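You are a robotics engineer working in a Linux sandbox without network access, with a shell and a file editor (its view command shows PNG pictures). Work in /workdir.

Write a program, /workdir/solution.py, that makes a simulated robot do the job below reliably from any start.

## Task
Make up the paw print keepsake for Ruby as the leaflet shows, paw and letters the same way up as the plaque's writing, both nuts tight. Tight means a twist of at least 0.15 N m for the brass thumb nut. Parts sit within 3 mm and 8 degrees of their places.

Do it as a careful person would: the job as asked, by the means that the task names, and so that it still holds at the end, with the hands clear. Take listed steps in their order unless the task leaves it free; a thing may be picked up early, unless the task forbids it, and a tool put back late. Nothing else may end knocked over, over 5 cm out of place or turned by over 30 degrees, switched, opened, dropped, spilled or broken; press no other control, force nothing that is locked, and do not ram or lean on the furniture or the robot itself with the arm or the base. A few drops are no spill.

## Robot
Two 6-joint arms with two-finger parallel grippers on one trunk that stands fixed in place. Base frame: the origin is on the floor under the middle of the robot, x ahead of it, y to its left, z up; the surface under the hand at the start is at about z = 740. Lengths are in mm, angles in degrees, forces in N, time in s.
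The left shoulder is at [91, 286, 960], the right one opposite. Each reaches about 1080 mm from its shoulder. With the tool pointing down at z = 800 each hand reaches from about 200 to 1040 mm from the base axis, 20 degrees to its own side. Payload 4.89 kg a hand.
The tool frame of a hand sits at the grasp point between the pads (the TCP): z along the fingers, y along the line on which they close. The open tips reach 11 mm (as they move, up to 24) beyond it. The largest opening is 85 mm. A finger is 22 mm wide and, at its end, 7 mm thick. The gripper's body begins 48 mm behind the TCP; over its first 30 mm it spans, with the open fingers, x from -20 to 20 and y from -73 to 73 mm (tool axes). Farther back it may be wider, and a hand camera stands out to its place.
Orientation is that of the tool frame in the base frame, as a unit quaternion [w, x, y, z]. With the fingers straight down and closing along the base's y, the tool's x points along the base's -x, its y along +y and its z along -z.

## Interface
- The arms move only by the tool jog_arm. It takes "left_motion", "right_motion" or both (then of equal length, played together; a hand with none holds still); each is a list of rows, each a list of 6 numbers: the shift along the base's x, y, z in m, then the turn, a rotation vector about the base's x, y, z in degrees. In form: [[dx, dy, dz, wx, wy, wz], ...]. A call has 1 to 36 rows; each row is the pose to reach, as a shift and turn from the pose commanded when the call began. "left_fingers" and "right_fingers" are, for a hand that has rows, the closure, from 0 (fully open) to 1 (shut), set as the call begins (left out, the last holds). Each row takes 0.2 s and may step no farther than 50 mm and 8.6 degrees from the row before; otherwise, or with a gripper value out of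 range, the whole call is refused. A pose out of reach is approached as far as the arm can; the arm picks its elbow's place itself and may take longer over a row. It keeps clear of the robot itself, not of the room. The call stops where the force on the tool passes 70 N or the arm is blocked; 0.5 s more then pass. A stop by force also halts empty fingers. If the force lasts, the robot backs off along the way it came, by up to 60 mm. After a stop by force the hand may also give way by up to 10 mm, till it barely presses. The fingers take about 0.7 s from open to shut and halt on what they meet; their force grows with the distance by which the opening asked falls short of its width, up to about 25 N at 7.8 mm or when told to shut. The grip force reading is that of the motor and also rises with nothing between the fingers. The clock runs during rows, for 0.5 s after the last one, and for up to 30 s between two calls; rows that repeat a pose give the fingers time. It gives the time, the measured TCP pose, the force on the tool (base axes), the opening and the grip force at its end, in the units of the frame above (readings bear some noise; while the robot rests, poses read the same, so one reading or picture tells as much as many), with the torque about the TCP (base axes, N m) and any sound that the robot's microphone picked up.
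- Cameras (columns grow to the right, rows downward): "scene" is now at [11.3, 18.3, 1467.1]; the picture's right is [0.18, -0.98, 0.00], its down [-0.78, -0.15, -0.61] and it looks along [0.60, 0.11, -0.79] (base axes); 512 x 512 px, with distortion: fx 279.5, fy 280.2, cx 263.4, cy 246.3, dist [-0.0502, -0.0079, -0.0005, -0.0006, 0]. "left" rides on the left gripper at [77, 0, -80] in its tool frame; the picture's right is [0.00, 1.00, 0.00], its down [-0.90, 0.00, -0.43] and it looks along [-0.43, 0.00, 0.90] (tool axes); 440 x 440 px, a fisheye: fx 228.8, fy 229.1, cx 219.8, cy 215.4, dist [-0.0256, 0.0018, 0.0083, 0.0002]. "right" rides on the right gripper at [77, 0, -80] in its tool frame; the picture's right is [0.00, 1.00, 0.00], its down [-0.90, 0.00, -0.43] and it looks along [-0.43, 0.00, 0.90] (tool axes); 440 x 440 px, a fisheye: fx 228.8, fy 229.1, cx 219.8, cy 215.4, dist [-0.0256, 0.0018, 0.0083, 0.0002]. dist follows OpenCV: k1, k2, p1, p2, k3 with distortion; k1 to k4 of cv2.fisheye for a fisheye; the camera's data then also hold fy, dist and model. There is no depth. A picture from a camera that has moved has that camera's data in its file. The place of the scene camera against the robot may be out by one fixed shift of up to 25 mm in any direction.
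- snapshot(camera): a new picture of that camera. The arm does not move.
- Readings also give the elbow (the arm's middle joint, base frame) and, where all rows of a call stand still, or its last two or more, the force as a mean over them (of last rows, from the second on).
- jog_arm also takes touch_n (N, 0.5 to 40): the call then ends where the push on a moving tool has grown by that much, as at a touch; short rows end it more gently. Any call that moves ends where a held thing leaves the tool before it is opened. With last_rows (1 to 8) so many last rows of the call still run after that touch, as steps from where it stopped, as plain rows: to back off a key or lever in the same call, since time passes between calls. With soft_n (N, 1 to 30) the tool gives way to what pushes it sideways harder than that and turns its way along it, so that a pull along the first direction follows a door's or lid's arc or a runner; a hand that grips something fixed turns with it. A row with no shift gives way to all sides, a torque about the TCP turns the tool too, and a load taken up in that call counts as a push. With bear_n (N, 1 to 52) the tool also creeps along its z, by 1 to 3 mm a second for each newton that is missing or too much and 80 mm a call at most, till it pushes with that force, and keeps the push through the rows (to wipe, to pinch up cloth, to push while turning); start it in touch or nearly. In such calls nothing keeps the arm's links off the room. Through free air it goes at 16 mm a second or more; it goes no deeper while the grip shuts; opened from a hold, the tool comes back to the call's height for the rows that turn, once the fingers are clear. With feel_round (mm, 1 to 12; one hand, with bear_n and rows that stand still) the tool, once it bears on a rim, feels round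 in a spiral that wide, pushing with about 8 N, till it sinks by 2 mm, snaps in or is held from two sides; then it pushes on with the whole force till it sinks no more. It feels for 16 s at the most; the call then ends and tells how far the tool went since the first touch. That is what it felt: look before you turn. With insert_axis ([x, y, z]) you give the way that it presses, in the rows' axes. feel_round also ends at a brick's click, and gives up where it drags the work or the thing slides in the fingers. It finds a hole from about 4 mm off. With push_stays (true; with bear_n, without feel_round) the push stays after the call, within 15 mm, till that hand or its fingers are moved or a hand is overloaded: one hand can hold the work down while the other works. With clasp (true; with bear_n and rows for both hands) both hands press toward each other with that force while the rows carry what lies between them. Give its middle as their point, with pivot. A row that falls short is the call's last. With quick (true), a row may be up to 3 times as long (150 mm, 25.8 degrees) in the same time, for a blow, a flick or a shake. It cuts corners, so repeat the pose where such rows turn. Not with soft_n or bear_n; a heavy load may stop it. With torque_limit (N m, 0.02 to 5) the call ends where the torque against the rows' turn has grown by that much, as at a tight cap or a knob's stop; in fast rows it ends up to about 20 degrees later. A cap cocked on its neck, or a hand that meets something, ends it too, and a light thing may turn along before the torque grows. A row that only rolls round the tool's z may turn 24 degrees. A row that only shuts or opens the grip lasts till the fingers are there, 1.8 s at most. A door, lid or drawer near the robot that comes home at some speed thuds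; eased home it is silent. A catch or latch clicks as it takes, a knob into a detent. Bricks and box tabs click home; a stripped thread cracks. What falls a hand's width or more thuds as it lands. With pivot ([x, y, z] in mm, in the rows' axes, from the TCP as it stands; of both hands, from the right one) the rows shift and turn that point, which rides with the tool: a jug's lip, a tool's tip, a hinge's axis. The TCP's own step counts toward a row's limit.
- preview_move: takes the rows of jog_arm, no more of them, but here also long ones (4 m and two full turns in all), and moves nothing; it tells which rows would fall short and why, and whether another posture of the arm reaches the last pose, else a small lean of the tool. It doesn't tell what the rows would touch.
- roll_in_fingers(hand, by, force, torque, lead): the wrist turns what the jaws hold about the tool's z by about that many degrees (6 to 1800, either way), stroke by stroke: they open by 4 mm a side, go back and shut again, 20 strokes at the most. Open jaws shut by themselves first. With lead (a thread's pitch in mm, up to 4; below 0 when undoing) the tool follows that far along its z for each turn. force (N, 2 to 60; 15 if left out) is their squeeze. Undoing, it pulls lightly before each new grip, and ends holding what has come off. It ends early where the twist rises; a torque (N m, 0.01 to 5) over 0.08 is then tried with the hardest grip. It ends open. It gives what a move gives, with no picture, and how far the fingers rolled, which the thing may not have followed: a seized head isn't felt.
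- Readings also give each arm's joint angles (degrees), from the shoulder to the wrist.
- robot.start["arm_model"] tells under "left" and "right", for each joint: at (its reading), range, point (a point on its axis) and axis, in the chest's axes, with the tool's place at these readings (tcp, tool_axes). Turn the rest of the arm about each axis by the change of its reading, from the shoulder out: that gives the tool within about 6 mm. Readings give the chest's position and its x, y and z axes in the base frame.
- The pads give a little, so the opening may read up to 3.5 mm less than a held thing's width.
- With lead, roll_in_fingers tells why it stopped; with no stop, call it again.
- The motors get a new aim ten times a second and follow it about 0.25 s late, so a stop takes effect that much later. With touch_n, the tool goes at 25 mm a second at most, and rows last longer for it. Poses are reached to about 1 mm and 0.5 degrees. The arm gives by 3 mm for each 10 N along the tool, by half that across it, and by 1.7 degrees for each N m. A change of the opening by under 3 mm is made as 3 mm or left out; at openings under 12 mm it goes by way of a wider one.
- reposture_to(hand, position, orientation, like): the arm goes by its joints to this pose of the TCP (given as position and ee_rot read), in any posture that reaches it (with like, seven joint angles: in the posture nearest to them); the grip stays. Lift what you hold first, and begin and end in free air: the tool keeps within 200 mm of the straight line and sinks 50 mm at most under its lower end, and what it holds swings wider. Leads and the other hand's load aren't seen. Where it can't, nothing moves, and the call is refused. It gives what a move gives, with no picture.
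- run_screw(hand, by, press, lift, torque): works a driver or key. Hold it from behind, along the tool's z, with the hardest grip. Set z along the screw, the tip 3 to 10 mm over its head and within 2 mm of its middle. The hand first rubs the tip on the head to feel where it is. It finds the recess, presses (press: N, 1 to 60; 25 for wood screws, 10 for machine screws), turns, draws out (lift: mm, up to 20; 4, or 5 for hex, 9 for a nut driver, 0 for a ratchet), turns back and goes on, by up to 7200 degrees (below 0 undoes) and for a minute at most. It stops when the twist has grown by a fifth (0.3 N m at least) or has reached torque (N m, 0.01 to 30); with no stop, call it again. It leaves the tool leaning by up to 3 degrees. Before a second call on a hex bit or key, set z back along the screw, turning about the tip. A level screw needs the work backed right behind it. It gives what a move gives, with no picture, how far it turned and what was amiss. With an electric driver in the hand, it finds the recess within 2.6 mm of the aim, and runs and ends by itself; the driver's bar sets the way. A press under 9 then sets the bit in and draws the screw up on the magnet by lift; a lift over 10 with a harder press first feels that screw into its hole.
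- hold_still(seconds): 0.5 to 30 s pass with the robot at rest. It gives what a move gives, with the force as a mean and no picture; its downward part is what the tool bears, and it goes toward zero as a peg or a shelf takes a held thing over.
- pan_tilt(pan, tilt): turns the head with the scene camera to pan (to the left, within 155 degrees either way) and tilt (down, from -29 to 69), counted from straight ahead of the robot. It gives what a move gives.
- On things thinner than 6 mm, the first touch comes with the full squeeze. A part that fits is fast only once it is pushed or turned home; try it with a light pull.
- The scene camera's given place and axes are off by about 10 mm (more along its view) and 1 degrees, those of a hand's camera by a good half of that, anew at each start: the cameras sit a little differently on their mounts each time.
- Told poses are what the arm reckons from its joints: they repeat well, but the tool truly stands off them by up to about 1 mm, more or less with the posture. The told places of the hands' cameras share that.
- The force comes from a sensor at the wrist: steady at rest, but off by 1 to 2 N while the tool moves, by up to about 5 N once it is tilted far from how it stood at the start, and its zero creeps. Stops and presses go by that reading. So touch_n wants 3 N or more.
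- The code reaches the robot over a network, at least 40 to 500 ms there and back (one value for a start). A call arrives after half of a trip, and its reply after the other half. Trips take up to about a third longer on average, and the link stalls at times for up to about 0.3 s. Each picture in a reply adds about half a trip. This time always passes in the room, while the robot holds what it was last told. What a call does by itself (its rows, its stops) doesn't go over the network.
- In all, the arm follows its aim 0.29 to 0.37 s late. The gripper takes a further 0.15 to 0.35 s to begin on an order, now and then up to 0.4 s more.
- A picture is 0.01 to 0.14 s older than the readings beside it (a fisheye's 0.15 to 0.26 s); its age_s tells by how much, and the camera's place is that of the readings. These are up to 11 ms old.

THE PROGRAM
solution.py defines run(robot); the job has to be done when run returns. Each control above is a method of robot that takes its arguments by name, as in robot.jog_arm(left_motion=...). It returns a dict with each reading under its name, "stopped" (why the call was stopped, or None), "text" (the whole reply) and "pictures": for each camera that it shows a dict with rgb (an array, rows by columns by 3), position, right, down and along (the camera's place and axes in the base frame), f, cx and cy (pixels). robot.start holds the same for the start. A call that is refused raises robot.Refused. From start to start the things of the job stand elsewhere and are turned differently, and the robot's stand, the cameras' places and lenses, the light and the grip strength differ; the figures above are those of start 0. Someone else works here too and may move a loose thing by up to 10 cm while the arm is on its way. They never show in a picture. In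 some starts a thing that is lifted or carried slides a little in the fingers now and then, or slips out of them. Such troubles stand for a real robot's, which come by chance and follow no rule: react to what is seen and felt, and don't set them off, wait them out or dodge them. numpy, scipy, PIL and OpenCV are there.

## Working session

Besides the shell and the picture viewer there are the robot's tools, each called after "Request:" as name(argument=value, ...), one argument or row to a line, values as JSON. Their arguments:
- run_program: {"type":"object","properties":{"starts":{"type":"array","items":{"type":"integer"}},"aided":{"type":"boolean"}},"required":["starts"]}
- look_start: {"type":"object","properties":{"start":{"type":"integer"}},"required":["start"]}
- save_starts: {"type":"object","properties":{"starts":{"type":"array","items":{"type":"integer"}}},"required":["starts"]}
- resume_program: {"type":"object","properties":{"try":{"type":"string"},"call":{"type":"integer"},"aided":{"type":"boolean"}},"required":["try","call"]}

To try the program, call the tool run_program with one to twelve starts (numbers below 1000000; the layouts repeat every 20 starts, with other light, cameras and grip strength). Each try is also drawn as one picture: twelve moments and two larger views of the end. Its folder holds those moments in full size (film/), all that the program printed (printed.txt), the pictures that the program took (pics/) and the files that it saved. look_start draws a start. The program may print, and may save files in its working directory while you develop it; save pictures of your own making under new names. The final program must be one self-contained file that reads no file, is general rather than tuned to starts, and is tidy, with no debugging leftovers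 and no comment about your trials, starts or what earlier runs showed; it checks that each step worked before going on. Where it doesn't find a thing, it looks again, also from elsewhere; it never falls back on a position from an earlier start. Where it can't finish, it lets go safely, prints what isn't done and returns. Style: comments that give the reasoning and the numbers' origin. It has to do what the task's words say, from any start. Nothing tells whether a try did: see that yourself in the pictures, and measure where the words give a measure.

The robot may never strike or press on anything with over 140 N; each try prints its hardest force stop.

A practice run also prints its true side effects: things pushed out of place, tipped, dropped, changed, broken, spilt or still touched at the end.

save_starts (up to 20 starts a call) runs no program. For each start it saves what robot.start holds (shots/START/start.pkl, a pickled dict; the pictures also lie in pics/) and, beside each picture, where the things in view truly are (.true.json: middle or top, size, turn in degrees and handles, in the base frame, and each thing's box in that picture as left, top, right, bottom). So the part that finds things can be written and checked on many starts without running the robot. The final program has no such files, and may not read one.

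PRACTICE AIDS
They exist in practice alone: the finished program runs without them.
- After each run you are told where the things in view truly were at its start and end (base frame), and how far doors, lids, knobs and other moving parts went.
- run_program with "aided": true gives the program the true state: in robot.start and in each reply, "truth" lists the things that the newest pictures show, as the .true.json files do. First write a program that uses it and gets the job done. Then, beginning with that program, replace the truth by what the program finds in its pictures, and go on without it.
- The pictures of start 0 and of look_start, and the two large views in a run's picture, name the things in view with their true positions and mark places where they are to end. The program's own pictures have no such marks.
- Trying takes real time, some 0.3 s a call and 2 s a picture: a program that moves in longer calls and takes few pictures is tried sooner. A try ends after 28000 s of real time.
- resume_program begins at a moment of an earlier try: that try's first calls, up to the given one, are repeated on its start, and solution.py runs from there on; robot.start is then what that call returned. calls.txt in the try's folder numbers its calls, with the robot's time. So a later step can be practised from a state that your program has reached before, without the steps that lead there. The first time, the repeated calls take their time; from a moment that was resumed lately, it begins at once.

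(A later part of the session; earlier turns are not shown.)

```bash
cd /workdir; ls -la . src dev runs; wc -l src/*.py; cat src/10_geometry.py src/20_view.py
```

```text
.:
total 64
drwxr-xr-x  9 agent agent  4096 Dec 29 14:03 .
drwxr-xr-x 22 root  root   4096 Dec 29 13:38 ..
drwxr-xr-x  2 agent agent  4096 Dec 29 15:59 dev
drwxr-xr-x  2 agent agent  4096 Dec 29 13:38 pics
drwxr-xr-x 25 agent agent  4096 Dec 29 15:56 runs
drwxr-xr-x 22 agent agent  4096 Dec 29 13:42 shots
-rw-r--r--  1 agent agent 28361 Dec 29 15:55 solution.py
drwxr-xr-x  2 agent agent  4096 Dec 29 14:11 src
drwxr-xr-x  3 agent agent  4096 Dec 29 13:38 start0
drwxr-xr-x  2 agent agent  4096 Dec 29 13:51 tmp

dev:
total 136
drwxr-xr-x 2 agent agent 4096 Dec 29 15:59 .
drwxr-xr-x 9 agent agent 4096 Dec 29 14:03 ..
-rw-r--r-- 1 agent agent 1873 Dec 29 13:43 base.py
-rw-r--r-- 1 agent agent 1455 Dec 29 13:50 cam.py
-rw-r--r-- 1 agent agent  822 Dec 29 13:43 e1.py
-rw-r--r-- 1 agent agent 1362 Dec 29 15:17 e10.py
-rw-r--r-- 1 agent agent 1376 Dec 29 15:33 e11.py
-rw-r--r-- 1 agent agent 1412 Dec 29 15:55 e12.py
-rw-r--r-- 1 agent agent 1986 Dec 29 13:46 e2.py
-rw-r--r-- 1 agent agent 1297 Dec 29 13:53 e3.py
-rw-r--r-- 1 agent agent 1727 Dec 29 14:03 e4.py
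-rw-r--r-- 1 agent agent 4747 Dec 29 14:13 e5.py
-rw-r--r-- 1 agent agent  726 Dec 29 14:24 e6.py
-rw-r--r-- 1 agent agent  685 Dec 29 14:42 e7.py
-rw-r--r-- 1 agent agent 1341 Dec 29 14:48 e8.py
-rw-r--r-- 1 agent agent  951 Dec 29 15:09 e9.py
-rw-r--r-- 1 agent agent  758 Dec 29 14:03 hooks.py
-rw-r--r-- 1 agent agent  524 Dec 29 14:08 lib.py
-rw-r--r-- 1 agent agent  869 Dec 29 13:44 mont.py
-rw-r--r-- 1 agent agent  424 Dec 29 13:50 t1.py
-rw-r--r-- 1 agent agent  624 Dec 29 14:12 t10.py
-rw-r--r-- 1 agent agent  289 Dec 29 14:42 t11.py
-rw-r--r-- 1 agent agent  872 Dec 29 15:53 t12.py
-rw-r--r-- 1 agent agent  670 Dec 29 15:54 t13.py
-rw-r--r-- 1 agent agent 1154 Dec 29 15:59 t14.py
-rw-r--r-- 1 agent agent 3074 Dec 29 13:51 t2.py
-rw-r--r-- 1 agent agent 1748 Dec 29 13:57 t3.py
-rw-r--r-- 1 agent agent 1257 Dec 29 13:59 t4.py
-rw-r--r-- 1 agent agent  598 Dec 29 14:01 t5.py
-rw-r--r-- 1 agent agent  874 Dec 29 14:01 t6.py
-rw-r--r-- 1 agent agent  427 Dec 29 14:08 t7.py
-rw-r--r-- 1 agent agent 2955 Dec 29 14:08 t8.py
-rw-r--r-- 1 agent agent  838 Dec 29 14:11 t9.py

runs:
total 100
drwxr-xr-x 25 agent agent 4096 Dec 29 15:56 .
drwxr-xr-x  9 agent agent 4096 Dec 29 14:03 ..
drwxr-xr-x  4 agent agent 4096 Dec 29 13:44 002_start0
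drwxr-xr-x  4 agent agent 4096 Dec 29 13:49 003_start1
drwxr-xr-x  4 agent agent 4096 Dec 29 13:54 004_start13
drwxr-xr-x  4 agent agent 4096 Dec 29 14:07 005_start1
drwxr-xr-x  4 agent agent 4096 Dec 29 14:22 006_start1
drwxr-xr-x  4 agent agent 4096 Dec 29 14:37 007_start1
drwxr-xr-x  4 agent agent 4096 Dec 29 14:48 008_start1
drwxr-xr-x  4 agent agent 4096 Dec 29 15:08 009_start1
drwxr-xr-x  4 agent agent 4096 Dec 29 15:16 010_start1
drwxr-xr-x  4 agent agent 4096 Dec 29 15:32 011_start1
drwxr-xr-x  4 agent agent 4096 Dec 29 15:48 012_start1
drwxr-xr-x  4 agent agent 4096 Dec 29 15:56 013_start0
drwxr-xr-x  4 agent agent 4096 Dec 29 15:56 013_start11
drwxr-xr-x  4 agent agent 4096 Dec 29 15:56 013_start12
drwxr-xr-x  4 agent agent 4096 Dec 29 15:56 013_start13
drwxr-xr-x  4 agent agent 4096 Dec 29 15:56 013_start15
drwxr-xr-x  4 agent agent 4096 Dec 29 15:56 013_start16
drwxr-xr-x  4 agent agent 4096 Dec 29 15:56 013_start18
drwxr-xr-x  4 agent agent 4096 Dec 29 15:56 013_start19
drwxr-xr-x  4 agent agent 4096 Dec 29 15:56 013_start3
drwxr-xr-x  4 agent agent 4096 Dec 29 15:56 013_start5
drwxr-xr-x  4 agent agent 4096 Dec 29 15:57 013_start7
drwxr-xr-x  4 agent agent 4096 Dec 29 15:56 013_start8

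src:
total 48
drwxr-xr-x 2 agent agent  4096 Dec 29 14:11 .
drwxr-xr-x 9 agent agent  4096 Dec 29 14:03 ..
-rw-r--r-- 1 agent agent  2032 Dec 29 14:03 10_geometry.py
-rw-r--r-- 1 agent agent 11481 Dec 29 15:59 20_view.py
-rw-r--r-- 1 agent agent  5175 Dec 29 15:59 30_plaque.py
-rw-r--r-- 1 agent agent  8483 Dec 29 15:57 40_parts.py
-rw-r--r-- 1 agent agent  3304 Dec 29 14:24 50_hand.py
   72 src/10_geometry.py
  232 src/20_view.py
  108 src/30_plaque.py
  182 src/40_parts.py
   74 src/50_hand.py
  668 total
import cv2
import numpy as np
from scipy import ndimage
from scipy.optimize import least_squares
from scipy.spatial.transform import Rotation


# ---------------------------------------------------------------------------
# Poses. A pose is [x, y, z, yaw, lean, roll] in mm and degrees. A thing's own
# frame has its origin in the middle of its top face, x along its writing and z
# up. A hand's own frame has its origin at the TCP, x the way its camera looks
# and z up along the wrist; lean swings the fingertips toward that x.
# ---------------------------------------------------------------------------

FLIP = np.diag([-1.0, 1.0, -1.0])  # between the tool's axes and a hand's own


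def pose(x, y, z, yaw=0.0, lean=0.0, roll=0.0):
    return np.array([x, y, z, yaw, lean, roll], float)


def axes(p):
    return Rotation.from_euler("ZYX", [p[3], -p[4], p[5]], degrees=True).as_matrix()


def pose_from(position, matrix):
    yaw, pitch, roll = Rotation.from_matrix(matrix).as_euler("ZYX", degrees=True)
    return pose(*position, yaw, -pitch, roll)


def to_base(p, points):
    return p[:3] + np.asarray(points, float) @ axes(p).T


def to_own(p, points):
    return (np.asarray(points, float) - p[:3]) @ axes(p)


def compose(a, b):
    return pose_from(to_base(a, b[:3]), axes(a) @ axes(b))


def inverse(p):
    return pose_from(to_own(p, np.zeros(3)), axes(p).T)


def raised(p, dz):
    return p + pose(0, 0, dz)


def wrap(angle, period=360.0):
    return (angle + period / 2) % period - period / 2


def apart(a, b):
    """Level distance between two places."""
    return float(np.hypot(a[0] - b[0], a[1] - b[1]))


def unit(v):
    return v / np.maximum(np.linalg.norm(v, axis=-1, keepdims=True), 1e-9)


def tip_reach(gap):
    """How far the fingertips stand beyond the TCP. They swing on 57 mm links:
    11 mm when open and 24 mm when shut, as the robot's data say."""
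    return np.sqrt(57.0 ** 2 - (gap / 2 - 6) ** 2) - 32.4


class Trouble(Exception):
    """A step did not work out; the text says which."""


# ---------------------------------------------------------------------------
# Pictures
# ---------------------------------------------------------------------------

# A hand camera's nominal place and axes (right, down, along) in the hand's frame.
CAMERA_AT = np.array([-77.0, 0.0, 80.0])
CAMERA_AXES = FLIP @ Rotation.from_euler("ZX", [90, -25.5], degrees=True).as_matrix()


class View:
    """A picture with its lens. For a hand's camera, `mount` is how it truly sits
    against its told place (mm and degrees, in its own axes), `gap` is the hand's
    opening and `lift` is what the arm's told heights lack."""

    def __init__(self, picture, mount=None, gap=None, lift=0.0):
        self.lens, self.gap = picture, gap
        self.rgb = picture["rgb"].astype(np.float32)
        u, _, vt = np.linalg.svd(np.column_stack([picture[k] for k in ("right", "down", "along")]))
        self.told_axes, self.told_eye = u @ vt, np.add(picture["position"], [0, 0, lift])
        hand_axes = self.told_axes @ CAMERA_AXES.T
        self.hand = pose_from(self.told_eye - hand_axes @ CAMERA_AT, hand_axes)
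        self.set_mount(np.zeros(6) if mount is None else mount)

    def set_mount(self, mount):
        self.eye = self.told_eye + self.told_axes @ mount[:3]
        self.axes = self.told_axes @ Rotation.from_rotvec(mount[3:], degrees=True).as_matrix()

    def project(self, points):
        """Pixels of points in the base frame, by OpenCV's two lens models."""
        x, y, z = np.moveaxis((np.asarray(points, float) - self.eye) @ self.axes, -1, 0)
        k = self.lens["dist"]
        if self.lens["model"] == "fisheye":
            r = np.hypot(x, y) + 1e-9
            t = np.minimum(np.arctan2(r, z), 1.5)
            gain = t * np.polyval([k[3], k[2], k[1], k[0], 1], t * t) / r
            u, v = gain * x, gain * y
        else:
            x, y = (np.clip(c / np.maximum(z, 1e-6), -1.3, 1.3) for c in (x, y))
            r2 = x * x + y * y
            gain = np.polyval([k[4], k[1], k[0], 1], r2)
            u = x * gain + 2 * k[2] * x * y + k[3] * (r2 + 2 * x * x)
            v = y * gain + 2 * k[3] * x * y + k[2] * (r2 + 2 * y * y)
        return np.stack([self.lens["f"] * u + self.lens["cx"], self.lens["fy"] * v + self.lens["cy"]], -1)

    def sample(self, pixels):
        pixels = pixels.astype(np.float32)
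        return np.maximum(cv2.remap(self.rgb, pixels[..., 0], pixels[..., 1], cv2.INTER_CUBIC), 1)

    def sees(self, points):
        """Which points lie in the picture and clear of the camera's own gripper."""
        pixels = self.project(points)
        size = np.array(self.rgb.shape[1::-1])
        seen = np.all((pixels > 4) & (pixels < size - 5), axis=-1)
        if self.gap is None:
            return seen
        seen &= np.linalg.norm(pixels - size / 2, axis=-1) < 250  # the fisheye's lit circle
        eye, ends = to_own(self.hand, self.eye), to_own(self.hand, points)
        # Follow each ray through the slab that the 22 mm wide fingers take up.
        for x in (-12.0, 0.0, 12.0):
            share = (x - eye[0]) / np.maximum(ends[..., 0] - eye[0], 1e-6)
            y = np.abs(eye[1] + share * (ends[..., 1] - eye[1])) - self.gap / 2
            z = eye[2] + share * (ends[..., 2] - eye[2]) + tip_reach(self.gap)
            pad = (z > -1.5) & (y > -1) & (y < 10 + 0.35 * z)
            links = (z > 33) & (y > -10) & (y < 65) | (z > 58) & (y < 65)
            seen &= ~((share < 1) & (pad | links))
        return seen


class Plan:
    """A picture redrawn as seen from straight above, true at the height of `at`."""

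    def __init__(self, view, at, half, cell):
        self.at, self.cell = at, cell
        self.x, self.y = np.meshgrid(*(np.arange(-round(h / cell), round(h / cell) + 1) * cell for h in half))
        points = to_base(at, np.stack([self.x, self.y, 0 * self.x], -1))
        self.rgb, self.seen = view.sample(view.project(points)), view.sees(points)

    def place(self, column, row):
        return to_base(self.at, [self.x[0, 0] + column * self.cell, self.y[0, 0] + row * self.cell, 0])

    def patches(self, mask, least, most):
        """The patches of `mask` with an area (mm^2) in that range, each as a mask."""
        mask = cv2.morphologyEx((mask & self.seen).astype(np.uint8), cv2.MORPH_OPEN, np.ones((3, 3)))
        _, labels, stats, _ = cv2.connectedComponentsWithStats(mask)
        return [labels == i for i, s in enumerate(stats) if i and least < s[4] * self.cell ** 2 < most]

    def middle(self, patch):
        return self.place(*np.argwhere(patch).mean(0)[::-1])

    def total(self, image, mask):
        """At each place, the sum of the seen part of `image` under `mask` laid there."""
        return cv2.filter2D(np.float32(image * self.seen), -1, np.float32(mask), borderType=cv2.BORDER_CONSTANT)

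    def mean(self, image, mask):
        """The same as a mean; not a number where under a third of the mask is seen."""
        count = self.total(1, mask)
        return self.total(image, mask) / np.where(count > mask.sum() / 3, count, np.nan)

    def best(self, radius, score):
        """The pose, good but for half a turn, at which a long thing scores best, and that
        score. `score` gets masks' coordinates along and across the thing, in mm."""
        reach = round(radius / self.cell)
        y, x = np.mgrid[-reach:reach + 1, -reach:reach + 1] * self.cell
        best = (None, 0.0)
        for yaw in range(0, 180, 3):
            c, s = np.cos(np.radians(yaw)), np.sin(np.radians(yaw))
            scores = np.nan_to_num(score(c * x + s * y, c * y - s * x))
            row, column = np.unravel_index(scores.argmax(), scores.shape)
            if scores[row, column] > best[1]:
                best = (pose(*self.place(column, row), self.at[3] + yaw), scores[row, column])
        return best

    def against_table(self):
        """Brightness as a share of the table's, and tint() less the table's. The
        table is the largest bright thing about."""
        grey, colour = light(self.rgb), tint(self.rgb)
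        bright = self.seen & (grey >= np.percentile(grey[self.seen], 70))
        return grey / np.median(grey[bright]), colour - np.median(colour[bright], 0)


def light(rgb):
    return rgb.mean(-1)


def tint(rgb):
    """Logs of red over green and of green over blue: about (0, 0) on a tray,
    (0.08, 0.17) on the table and (0.28, 0.43) on oak, give or take 0.05 of cast."""
    return np.log((rgb[..., :2] + 4) / (rgb[..., 1:] + 4))


# ---------------------------------------------------------------------------
# Fitting a thing's known edges to a picture
# ---------------------------------------------------------------------------

class Edges:
    """Points along edges in a thing's frame, with level normals, and a `signal`
    of the colours that falls by `least` a pixel or more along the normal. Colours
    are averaged over `smear` pixels to either side along the edge, against grain."""

    def __init__(self, points, normals, signal, least, smear=1):
        self.points, self.normals, self.signal, self.least, self.smear = points, normals, signal, least, smear

    def only(self, keep):
        return Edges(self.points[keep], self.normals[keep], self.signal, self.least, self.smear)


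def ring(radius, z=0.0, x=0.0, count=48):
    angle = np.arange(count) * 2 * np.pi / count
    normals = np.column_stack([np.cos(angle), np.sin(angle), 0 * angle])
    return radius * normals + [x, 0, z], normals


def polygon(corners, step, trim=0.0, z=0.0):
    """Points and outward normals along a polygon given counter-clockwise."""
    corners = np.asarray(corners, float)
    points, normals = [], []
    for a, b in zip(corners, np.roll(corners, -1, 0)):
        length, along = np.linalg.norm(b - a), unit(b - a)
        count = max(1, round((length - 2 * trim) / step))
        for s in trim + (np.arange(count) + 0.5) / count * (length - 2 * trim):
            points.append([*(a + s * along), z])
            normals.append([along[1], -along[0], 0])
    return np.array(points), np.array(normals)


def rectangle(half_x, half_y, step, trim, z=0.0, x=0.0):
    corners = [(x - half_x, -half_y), (x + half_x, -half_y), (x + half_x, half_y), (x - half_x, half_y)]
    return polygon(corners, step, trim, z)


def facing(eye, points, normals):
    """Tangent of the angle at which an upright wall under each point shows to the
    eye; below 0 the wall is turned away and the point lies on the skyline."""
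    rays = eye - points
    return (rays * normals).sum(-1) / np.maximum(rays[..., 2], 1)


def trace(view, at, edges, reach):
    """Look up to `reach` pixels across each edge point for the steepest fall of
    its signal. Gives the points found, their pixels and the normals there."""
    points = to_base(at, edges.points)
    pixels = view.project(points)
    along = unit(view.project(to_base(at, edges.points + 0.1 * np.cross([0, 0, 1], edges.normals))) - pixels)
    across = np.column_stack([-along[:, 1], along[:, 0]])
    across *= np.sign(((view.project(to_base(at, edges.points + 0.1 * edges.normals)) - pixels) * across).sum(1))[:, None]
    steps = np.arange(-reach - 2, reach + 2.01, 0.25)
    line = pixels[:, None] + steps[:, None] * across[:, None]
    colours = np.mean([view.sample(line + 0.8 * i * along[:, None]) for i in range(-edges.smear, edges.smear + 1)], 0)
    fall = -4 * ndimage.gaussian_filter1d(edges.signal(colours), 2, axis=1, order=1)[:, 7:-7]
    best = fall[:, 1:-1].argmax(1) + 1
    before, peak, after = (fall[np.arange(len(best)), best + i] for i in (-1, 0, 1))
    offset = steps[7:-7][best] + 0.125 * np.clip((before - after) / np.minimum(before - 2 * peak + after, -1e-9), -1, 1)
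    found = (peak > edges.least) & (peak >= np.maximum(before, after))
    return edges.points[found], (pixels + offset[:, None] * across)[found], across[found]


def trace_all(view, at, shape, reach):
    """Trace the visible part of `shape`, a function of the eye's place in the
    thing's frame. Also tells how many points were looked for."""
    groups = [e.only(view.sees(to_base(at, e.points))) for e in shape(to_own(at, view.eye))]
    traced = [trace(view, at, e, reach) for e in groups if len(e.points)]
    empty = (np.zeros((0, 3)), np.zeros((0, 2)), np.zeros((0, 2)))
    return [np.concatenate(c) for c in zip(empty, *traced)], sum(len(e.points) for e in groups)


def misses(view, at, traced):
    points, pixels, normals = traced
    return ((view.project(to_base(at, points)) - pixels) * normals).sum(1)


def fit(views, shape, at, free=(0, 1, 3), reaches=(4, 2, 1.5)):
    """Move the pose `at` in its `free` figures till the shape lies on the pictures'
    edges. Gives the pose and, of the worst picture, the share of edge points that
    lie within 0.8 pixels."""
    at, free = at.copy(), list(free)
    for reach in reaches:
        traces = [trace_all(view, at, shape, reach) for view in views]
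        if min(len(traced[0]) for traced, _ in traces) < 12:
            return at, 0.0

        def errors(values):
            at[free] = values
            return np.concatenate([misses(view, at, traced) for view, (traced, _) in zip(views, traces)])

        at[free] = least_squares(errors, at[free], loss="cauchy", f_scale=max(0.4, reach / 4)).x
    return at, worst_share(views, at, traces)


def worst_share(views, at, traces):
    return min(np.sum(np.abs(misses(view, at, traced)) < 0.8) / max(sought, 1)
               for view, (traced, sought) in zip(views, traces))
```

```bash
cd /workdir; cat src/30_plaque.py src/40_parts.py src/50_hand.py
```

```text
# ---------------------------------------------------------------------------
# The plaque. Sizes are in mm, measured in calibrated hand-camera pictures.
# ---------------------------------------------------------------------------

TABLE_Z = 740.0
PLAQUE_HALF, PLAQUE_Z = (135.0, 48.0), TABLE_Z + 20
POCKET_DEPTH, ROUND_RADIUS, SQUARE_HALF = 7.0, 28.6, 12.55  # 0.6 mm of play a side
POCKET_X = {"paw": -66.0, "R": -12.0, "U": 19.0, "B": 50.0, "Y": 81.0}
STUD_X, STUD_HEIGHT = (-114.5, 114.5), 33.0


def shade(rgb):
    """Brightness against that at the start of each line."""
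    return light(rgb) / light(rgb[:, :4]).mean(1, keepdims=True)


def oakness(rgb):
    """Linear in the colours, so that blur does not shift the edge: 0 on the table."""
    return (rgb[..., 0] - 1.3 * rgb[..., 2]) / light(rgb).mean(1, keepdims=True)


def plaque_shape(empty):
    """The plaque's skyline and the rims of the pockets that are `empty`."""
    outline, outward = rectangle(*PLAQUE_HALF, 4, 7)
    rims = [ring(ROUND_RADIUS, x=POCKET_X[name]) if name == "paw"
            else rectangle(SQUARE_HALF, SQUARE_HALF, 2.7, 3, x=POCKET_X[name]) for name in empty]

    def shape(eye):
        slope = facing(eye, outline, outward)
        # The top's edge is rounded by 1.5 mm, which draws a slanted skyline inward.
        inset = 1.5 * (1 - np.hypot(1, slope) - slope)
        groups = [Edges(outline - inset[:, None] * outward, outward, oakness, 0.03).only(slope < 0)]
        for points, normals in rims:
            slope = facing(eye, points, -normals)
            # A wall seen edge-on is a hairline whose two sides run together.
            groups.append(Edges(points, -normals, shade, 0.04).only((slope > 0.25) | (slope < -0.05)))
        return groups
    return shape


def calibrate(views, at, shape):
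    """How a hand camera truly sits, from views of the plaque at several turns of
    the wrist. Gives the mount, the plaque's pose and the worst view's share of
    edge points within 0.8 pixels."""
    # The told place is good to about 5 mm and 0.5 degrees; the table to about 1 mm.
    spread = np.array([10, 10, 20, 1, 1, 1])
    values = np.r_[np.zeros(6), at[:4]]

    def errors(values, traces):
        for view in views:
            view.set_mount(values[:6])
        return [misses(view, pose(*values[6:]), traced) for view, (traced, _) in zip(views, traces)]

    def total(values, traces):
        return np.concatenate(errors(values, traces) + [values[:6] / spread, [values[8] - at[2]]])

    bare = plaque_shape(())
    for outline, reach in ((bare, 16), (bare, 10), (bare, 5), (shape, 3), (shape, 1.5), (shape, 1.5)):
        errors(values, [])
        traces = [trace_all(view, pose(*values[6:]), outline, reach) for view in views]
        values = least_squares(total, values, args=(traces,), loss="soft_l1", f_scale=0.4).x
    errors(values, [])
    return values[:6], pose(*values[6:]), worst_share(views, pose(*values[6:]), traces)


def spot_plaque(view, around, half):
    """The plaque's rough pose, or None. Oak is warmer than the table, by about 0.45,
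    and brighter than the floor."""
    plan = Plan(view, pose(*around[:2], PLAQUE_Z), half, 4)
    grey, colour = plan.against_table()
    oak = (colour.sum(-1) > 0.2) & (colour[..., 1] > 0.08) & (grey > 0.3)

    def score(along, across):
        # Parts and pane may hide the middle, so only the ledges beside them must be oak.
        inside = (np.abs(along) < PLAQUE_HALF[0]) & (np.abs(across) < PLAQUE_HALF[1])
        return (plan.total(oak, inside) - plan.total(~oak, inside & (np.abs(across) > 34))) / inside.sum()

    at, share = plan.best(145, score)
    return at if share > 0.15 else None


def way_up(view, at):
    """`at` or its half turn, whichever has the writing on the ledge below the
    letters (x from -20 to 89, y from -42 to -33); None if that doesn't show."""
    poses, ink = [at, at + pose(0, 0, 0, 180)], []
    for candidate in poses:
        plan = Plan(view, compose(candidate, pose(34.5, -37.5, 0)), (54, 3), 0.5)
        if plan.seen.mean() < 0.3:
            return None
        # The letters' strokes run across the ledge, the wood's grain along it.
        profile = np.log(light(plan.rgb)).mean(0)
        ink.append(np.mean(np.abs(profile - ndimage.gaussian_filter1d(profile, 8))[plan.seen.all(0)]))
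    return poses[int(np.argmax(ink))] if max(ink) > 2 * min(ink) else None


def spot_trays(view):
    """The trays in a head-camera picture, the left one first, each as points all
    over it; and points all over the bare table."""
    plan = Plan(view, pose(750, 0, TABLE_Z), (450, 750), 4)  # all that the hands can reach
    grey, colour = plan.against_table()
    table = plan.seen & (np.abs(colour).max(-1) < 0.07) & (grey > 0.55)
    # A tray is about half as bright as the table and has none of its warmth.
    tray = (grey > 0.25) & (grey < 0.8) & (colour.sum(-1) < -0.12) & (colour[..., 0] > -0.35)
    points = to_base(plan.at, np.dstack([plan.x, plan.y, 0 * plan.x]))
    trays = [points[patch] for patch in plan.patches(ndimage.binary_fill_holes(tray), 40000, 100000)]
    return sorted(trays, key=lambda t: -t[:, 1].mean()), points[table]


# ---------------------------------------------------------------------------
# The parts. Sizes and prints are in mm, measured like the plaque's.
# ---------------------------------------------------------------------------

TRAY_FLOOR = 4.0  # above the table


def drawn(outlines, half, cell):
    """A print as a picture: 1 on the ink. Outlines within others are holes."""
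    size = 2 * round(half / cell) + 1
    canvas = np.zeros((size * 5, size * 5), np.uint8)
    cv2.fillPoly(canvas, [np.round(np.array(o) * 5 / cell + size * 2.5 - 0.5).astype(np.int32) for o in outlines], 255)
    return cv2.GaussianBlur(cv2.resize(canvas, (size, size), interpolation=cv2.INTER_AREA) / np.float32(255), (0, 0), 1)


def match_print(view, place, pattern, cell, slack):
    """Shift (by up to `slack` mm) and turn a print's picture till it fits best round
    `place`. Gives the pose and the correlation."""
    half = len(pattern) // 2 * cell + slack
    plan = Plan(view, pose(*place), (1.42 * half,) * 2, cell)
    grey, size = light(plan.rgb), 2 * round(half / cell) + 1
    best = (-1.0, None)
    for yaw in range(0, 360, 6):
        turn = cv2.getRotationMatrix2D((len(grey) // 2,) * 2, yaw, 1)
        turn[:, 2] -= len(grey) // 2 - size // 2
        scores = cv2.matchTemplate(cv2.warpAffine(grey, turn, (size, size)), pattern, cv2.TM_CCOEFF_NORMED)
        _, score, _, spot = cv2.minMaxLoc(scores)
        if score > best[0]:
            best = (score, compose(pose(*place, yaw), pose(*(np.array(spot) - len(scores) // 2) * cell, 0)))
    return best[1], best[0]


def skyline(eye, points, normals, height, *how):
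    """An upright body's edge against what lies behind it: its top where the wall
    is turned away from the eye, its foot where the wall shows."""
    shows = facing(eye, points, normals) > 0
    return Edges(points - np.outer(shows, [0, 0, height]), normals, *how)


class Block:
    """A letter block. Its print gives both its place and which way is up."""

    width, height, length, symmetry = 24.0, 19.0, 24.0, 360.0
    # Limits of tint() on its paint, with room for a camera's colour cast.
    PAINT = {"R": ((0.65, -0.3), (2.5, 0.5)), "U": ((0.05, 0.75), (0.42, 3.0)),
             "B": ((-1.6, 0.25), (-0.3, 1.3)), "Y": ((-1.3, -1.2), (-0.15, -0.25))}
    # Outer edges run counter-clockwise, holes clockwise.
    LETTERS = {
        "R": [[(-7.8, -8.7), (-4.1, -8.7), (-4.1, -2.2), (0, -2.2), (4, -8.7), (8.1, -8.7), (3.8, -1.7),
               (6.5, 0.5), (7.3, 3), (7, 5.7), (5, 8), (2, 8.8), (-7.8, 8.8)],
              [(-4.1, 0.9), (-4.1, 5.7), (1.8, 5.7), (3.5, 4.4), (3.5, 2.3), (1.8, 1)]],
        "U": [[(-7.6, 8.6), (-7.6, -3), (-6.4, -6.2), (-3.6, -8), (-0.3, -8.4), (3.1, -7.9), (5.8, -6), (7, -3),
               (7, 8.6), (3.7, 8.6), (3.6, -2.8), (2.3, -5), (-0.3, -5.8), (-2.9, -5.1), (-4.2, -2.8), (-4.3, 8.6)]],
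        "B": [[(-7.8, -8.7), (2.2, -8.7), (5.4, -7.8), (7.5, -5.3), (7.5, -2.4), (6.3, -0.6), (4.4, 0.4),
               (6.2, 2.1), (6.6, 4.9), (5.2, 7.6), (1.6, 8.8), (-7.8, 8.8)],
              [(-4.1, 1.7), (-4.1, 5.9), (1.1, 5.9), (2.7, 4.7), (2.7, 3), (1.1, 1.8)],
              [(-4.1, -5.8), (-4.1, -1.1), (1.9, -1.2), (3.7, -2.6), (3.6, -4.5), (1.9, -5.7)]],
        "Y": [[(-2.2, -8.7), (1.6, -8.7), (1.6, -1.6), (7.8, 8.7), (3.8, 8.7), (-0.3, 1.7), (-4.4, 8.7),
               (-8.4, 8.7), (-2.2, -1.6)]]}

    def __init__(self, letter):
        self.key, self.name = letter, f"letter {letter}"
        ink = -1 if letter == "U" else 1  # the U is dark, the others are white
        self.pattern = ink * drawn(self.LETTERS[letter], 10.5, 0.5)
        points, normals = (np.concatenate(c) for c in zip(*(polygon(o, 1.2, 0.6) for o in self.LETTERS[letter])))
        self.print = Edges(points, normals, lambda rgb: ink * light(rgb) / light(rgb).mean(1, keepdims=True), 0.08)

    def shape(self, eye):
        return [self.print]

    def spots(self, plan):
        low, high = self.PAINT[self.key]
        colour = tint(cv2.GaussianBlur(plan.rgb, (0, 0), 0.8))
        return [plan.middle(p) for p in plan.patches(np.all((colour > low) & (colour < high), -1), 60, 2000)]

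    def recognise(self, view, place):
        at, score = match_print(view, place, self.pattern, 0.5, 16)
        return at if score > 0.7 else None


class Paw:
    """The paw cast: a cream disc with five brown pads, the toes toward its +y."""

    key, name = "paw", "paw cast"
    width, height, length, symmetry = 56.0, 17.0, 56.0, 360.0
    # Middle and half sizes of each pad; they are ovals with squarish shoulders.
    PADS = [(0, -7.8, 10.1, 8.4), (-14.25, 3.35, 3.9, 5), (14.25, 3.35, 3.9, 5), (-5.35, 12.1, 4, 5.3), (5.35, 12.1, 4, 5.3)]

    def __init__(self):
        oval = ring(1, count=20)[0][:, :2]
        oval /= (np.abs(oval) ** 2.4).sum(1, keepdims=True) ** (1 / 2.4)
        pads = [oval * (a, b) + (x, y) for x, y, a, b in self.PADS]
        self.pattern = -drawn(pads, 20, 0.8)
        self.pads = [np.concatenate(c) for c in zip(*(polygon(o[::-1], 3) for o in pads))]

    def shape(self, eye):
        rim, outward = ring(27.8, count=90)
        points, normals = self.pads
        # The pads are sunk, so only the near side of each has a clean edge.
        return [Edges(rim, outward, shade, 0.04).only(np.abs(facing(eye, rim, outward) - 0.03) > 0.12),
                Edges(points, normals, shade, 0.08).only(facing(eye, points, normals) < 0.05)]

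    def spots(self, plan):
        colour = tint(cv2.GaussianBlur(plan.rgb, (0, 0), 0.8))
        brown = (colour[..., 0] > 0.3) & (colour[..., 1] > 0.1) & (colour[..., 1] < 0.65)
        return [plan.middle(p) for p in plan.patches(brown, 80, 450)]

    def recognise(self, view, place):
        at, score = match_print(view, place, self.pattern, 0.8, 13)
        return at if score > 0.7 else None


class Spacer:
    """A metal sleeve. Its top mirrors the room, from white to dark grey, but is
    always even and brighter than the bore."""

    key, name = "spacer", "spacer"
    width, height, length, symmetry = 16.0, 16.0, 16.0, 0.0

    def shape(self, eye):
        bore, outward = ring(3.3, count=24)
        return [Edges(bore, -outward, shade, 0.06),
                Edges(*ring(8.05, count=40), lambda rgb: -np.abs(shade(rgb) - 1), 0.03)]

    def spots(self, plan):
        grey = np.log(light(plan.rgb) + 8)
        reach = round(8 / plan.cell)
        radius = np.hypot(*np.mgrid[-reach:reach + 1, -reach:reach + 1]) * plan.cell

        def mean(image, mask):
            return cv2.filter2D(image, -1, (mask / mask.sum()).astype(np.float32))

        face = (radius > 4.4) & (radius < 6.9)
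        level = mean(grey, face)
        uneven = np.sqrt(np.maximum(mean(grey ** 2, face) - level ** 2, 0))
        score = (level - mean(grey, radius < 2.3)) / (uneven + 0.05)
        score *= plan.seen & (np.abs(mean(tint(plan.rgb).sum(-1), face)) < 0.4)
        peaks = (score > 2.5) & (score == ndimage.maximum_filter(score, reach))
        return [plan.place(column, row) for row, column in np.argwhere(peaks)]

    def recognise(self, view, place):
        return pose(*place)


def brassiness(rgb):
    """Lack of blue. Brass has next to none, even in its dark reflections."""
    return np.minimum((0.8 * rgb[..., 1] - rgb[..., 2]) / light(rgb).mean(1, keepdims=True), 0.3)


class Nut:
    """A brass cap nut: twelve flats, 26 mm across, under a low dome. Its `height`
    and its frame's origin are those of the rim where the flats end."""

    key, name = "nut", "thumb nut"
    width, height, length, symmetry = 26.0, 10.5, 26.0, 0.0

    def shape(self, eye):
        return [skyline(eye, *ring(13.5, count=60), self.height, brassiness, 0.06)]

    def spots(self, plan):
        colour = tint(cv2.GaussianBlur(plan.rgb, (0, 0), 0.8))
        brass = ndimage.binary_fill_holes((colour[..., 1] > 0.7) & (colour[..., 0] > 0.1) & (colour[..., 0] < 0.6))
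        return [plan.middle(p) for p in plan.patches(brass, 250, 1200)]

    def recognise(self, view, place):
        return fit([view], self.shape, pose(*place), (0, 1), (12, 6))[0]


def greenness(rgb):
    return (rgb[..., 1] - rgb[..., 0]) / light(rgb).mean(1, keepdims=True)


class Pane:
    """The acrylic pane. It shows only by turning what is behind it greener."""

    key, name = "pane", "pane"
    width, height, length, symmetry = 58.0, 8.0, 256.0, 180.0

    def shape(self, eye):
        return [skyline(eye, *rectangle(128, 29, 3, 8), self.height, greenness, 0.012, 7)]


# ---------------------------------------------------------------------------
# A hand
# ---------------------------------------------------------------------------

class Hand:
    """One arm with its gripper and camera. Its poses are in the frame of the
    camera's told places, so that what it sees and where it goes share one error."""

    def __init__(self, robot, side):
        self.robot, self.side, self.reply = robot, side, robot.start
        self.mount = np.zeros(6)
        self.bias = np.zeros(3)  # the position reading less the place that the camera tells
        self.look()
        self.aim = self.pose  # the commanded pose, from which a call's rows count

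    def reading(self, name):
        return self.reply[f"{self.side}_{name}"]

    @property
    def gap(self):
        return self.reading("finger_gap")

    @property
    def pose(self):
        w, x, y, z = self.reading("ee_rot")
        return pose_from(self.reading("position") - self.bias, Rotation.from_quat([x, y, z, w]).as_matrix() @ FLIP)

    def look(self):
        view = View(self.robot.snapshot(camera=self.side)["pictures"][self.side], self.mount, self.gap)
        self.bias = self.reading("position") - view.hand[:3]
        return view

    def row(self, target):
        turn = Rotation.from_matrix(axes(target) @ axes(self.aim).T).as_rotvec(degrees=True)
        return [float(v) for v in (*(target[:3] - self.aim[:3]) / 1000, *turn)]

    def reaches(self, target):
        reply = self.robot.preview_move(**{f"{self.side}_motion": [self.row(target)]})
        return "every row is in reach" in reply["text"]

    def play(self, poses, **options):
        """Run through poses, 0.2 s each. Gives why the call stopped, or None."""
        self.reply = self.robot.jog_arm(**{f"{self.side}_motion": [self.row(p) for p in poses]}, **options)
        stopped = self.reply["stopped"]
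        self.aim = self.pose if stopped or "bear_n" in options else poses[-1].copy()
        return stopped

    def go(self, target, step=40.0, rest=1, **options):
        """Move straight to a pose, by `step` mm or 7 degrees a row at the most, easing
        in and out. Yaw runs through 0, never round the back, where the wrist ends."""
        start, way = self.aim, target - self.aim
        count = int(np.ceil(max(np.linalg.norm(way[:3]) / step, np.linalg.norm(way[3:]) / 7, 0.01)))
        pace = np.ones(1) if count == 1 else np.r_[0.4, np.ones(count - 1), 0.6, 0.25]
        poses = [start + share * way for share in np.cumsum(pace) / pace.sum()] + [target] * rest
        for i in range(0, len(poses), 24):  # 24 rows stay under half a turn
            stopped = self.play(poses[i:i + 24], **options)
            if stopped:
                return stopped
        return None

    def set_gap(self, gap):
        self.play([self.aim] * 3, **{f"{self.side}_fingers": float(np.clip(1 - gap / 85, 0, 1))})

    def settle(self, target, within=0.2):
        """Come to a pose more exactly than one move does, by going on by what is missing."""
        self.go(target, step=10)
        for _ in range(5):
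            error = target - self.pose
            if apart(error, (0, 0)) < within and np.abs(error[3:]).max() < 0.2:
                break
            self.aim = target - 0.8 * error
            self.go(target)
```

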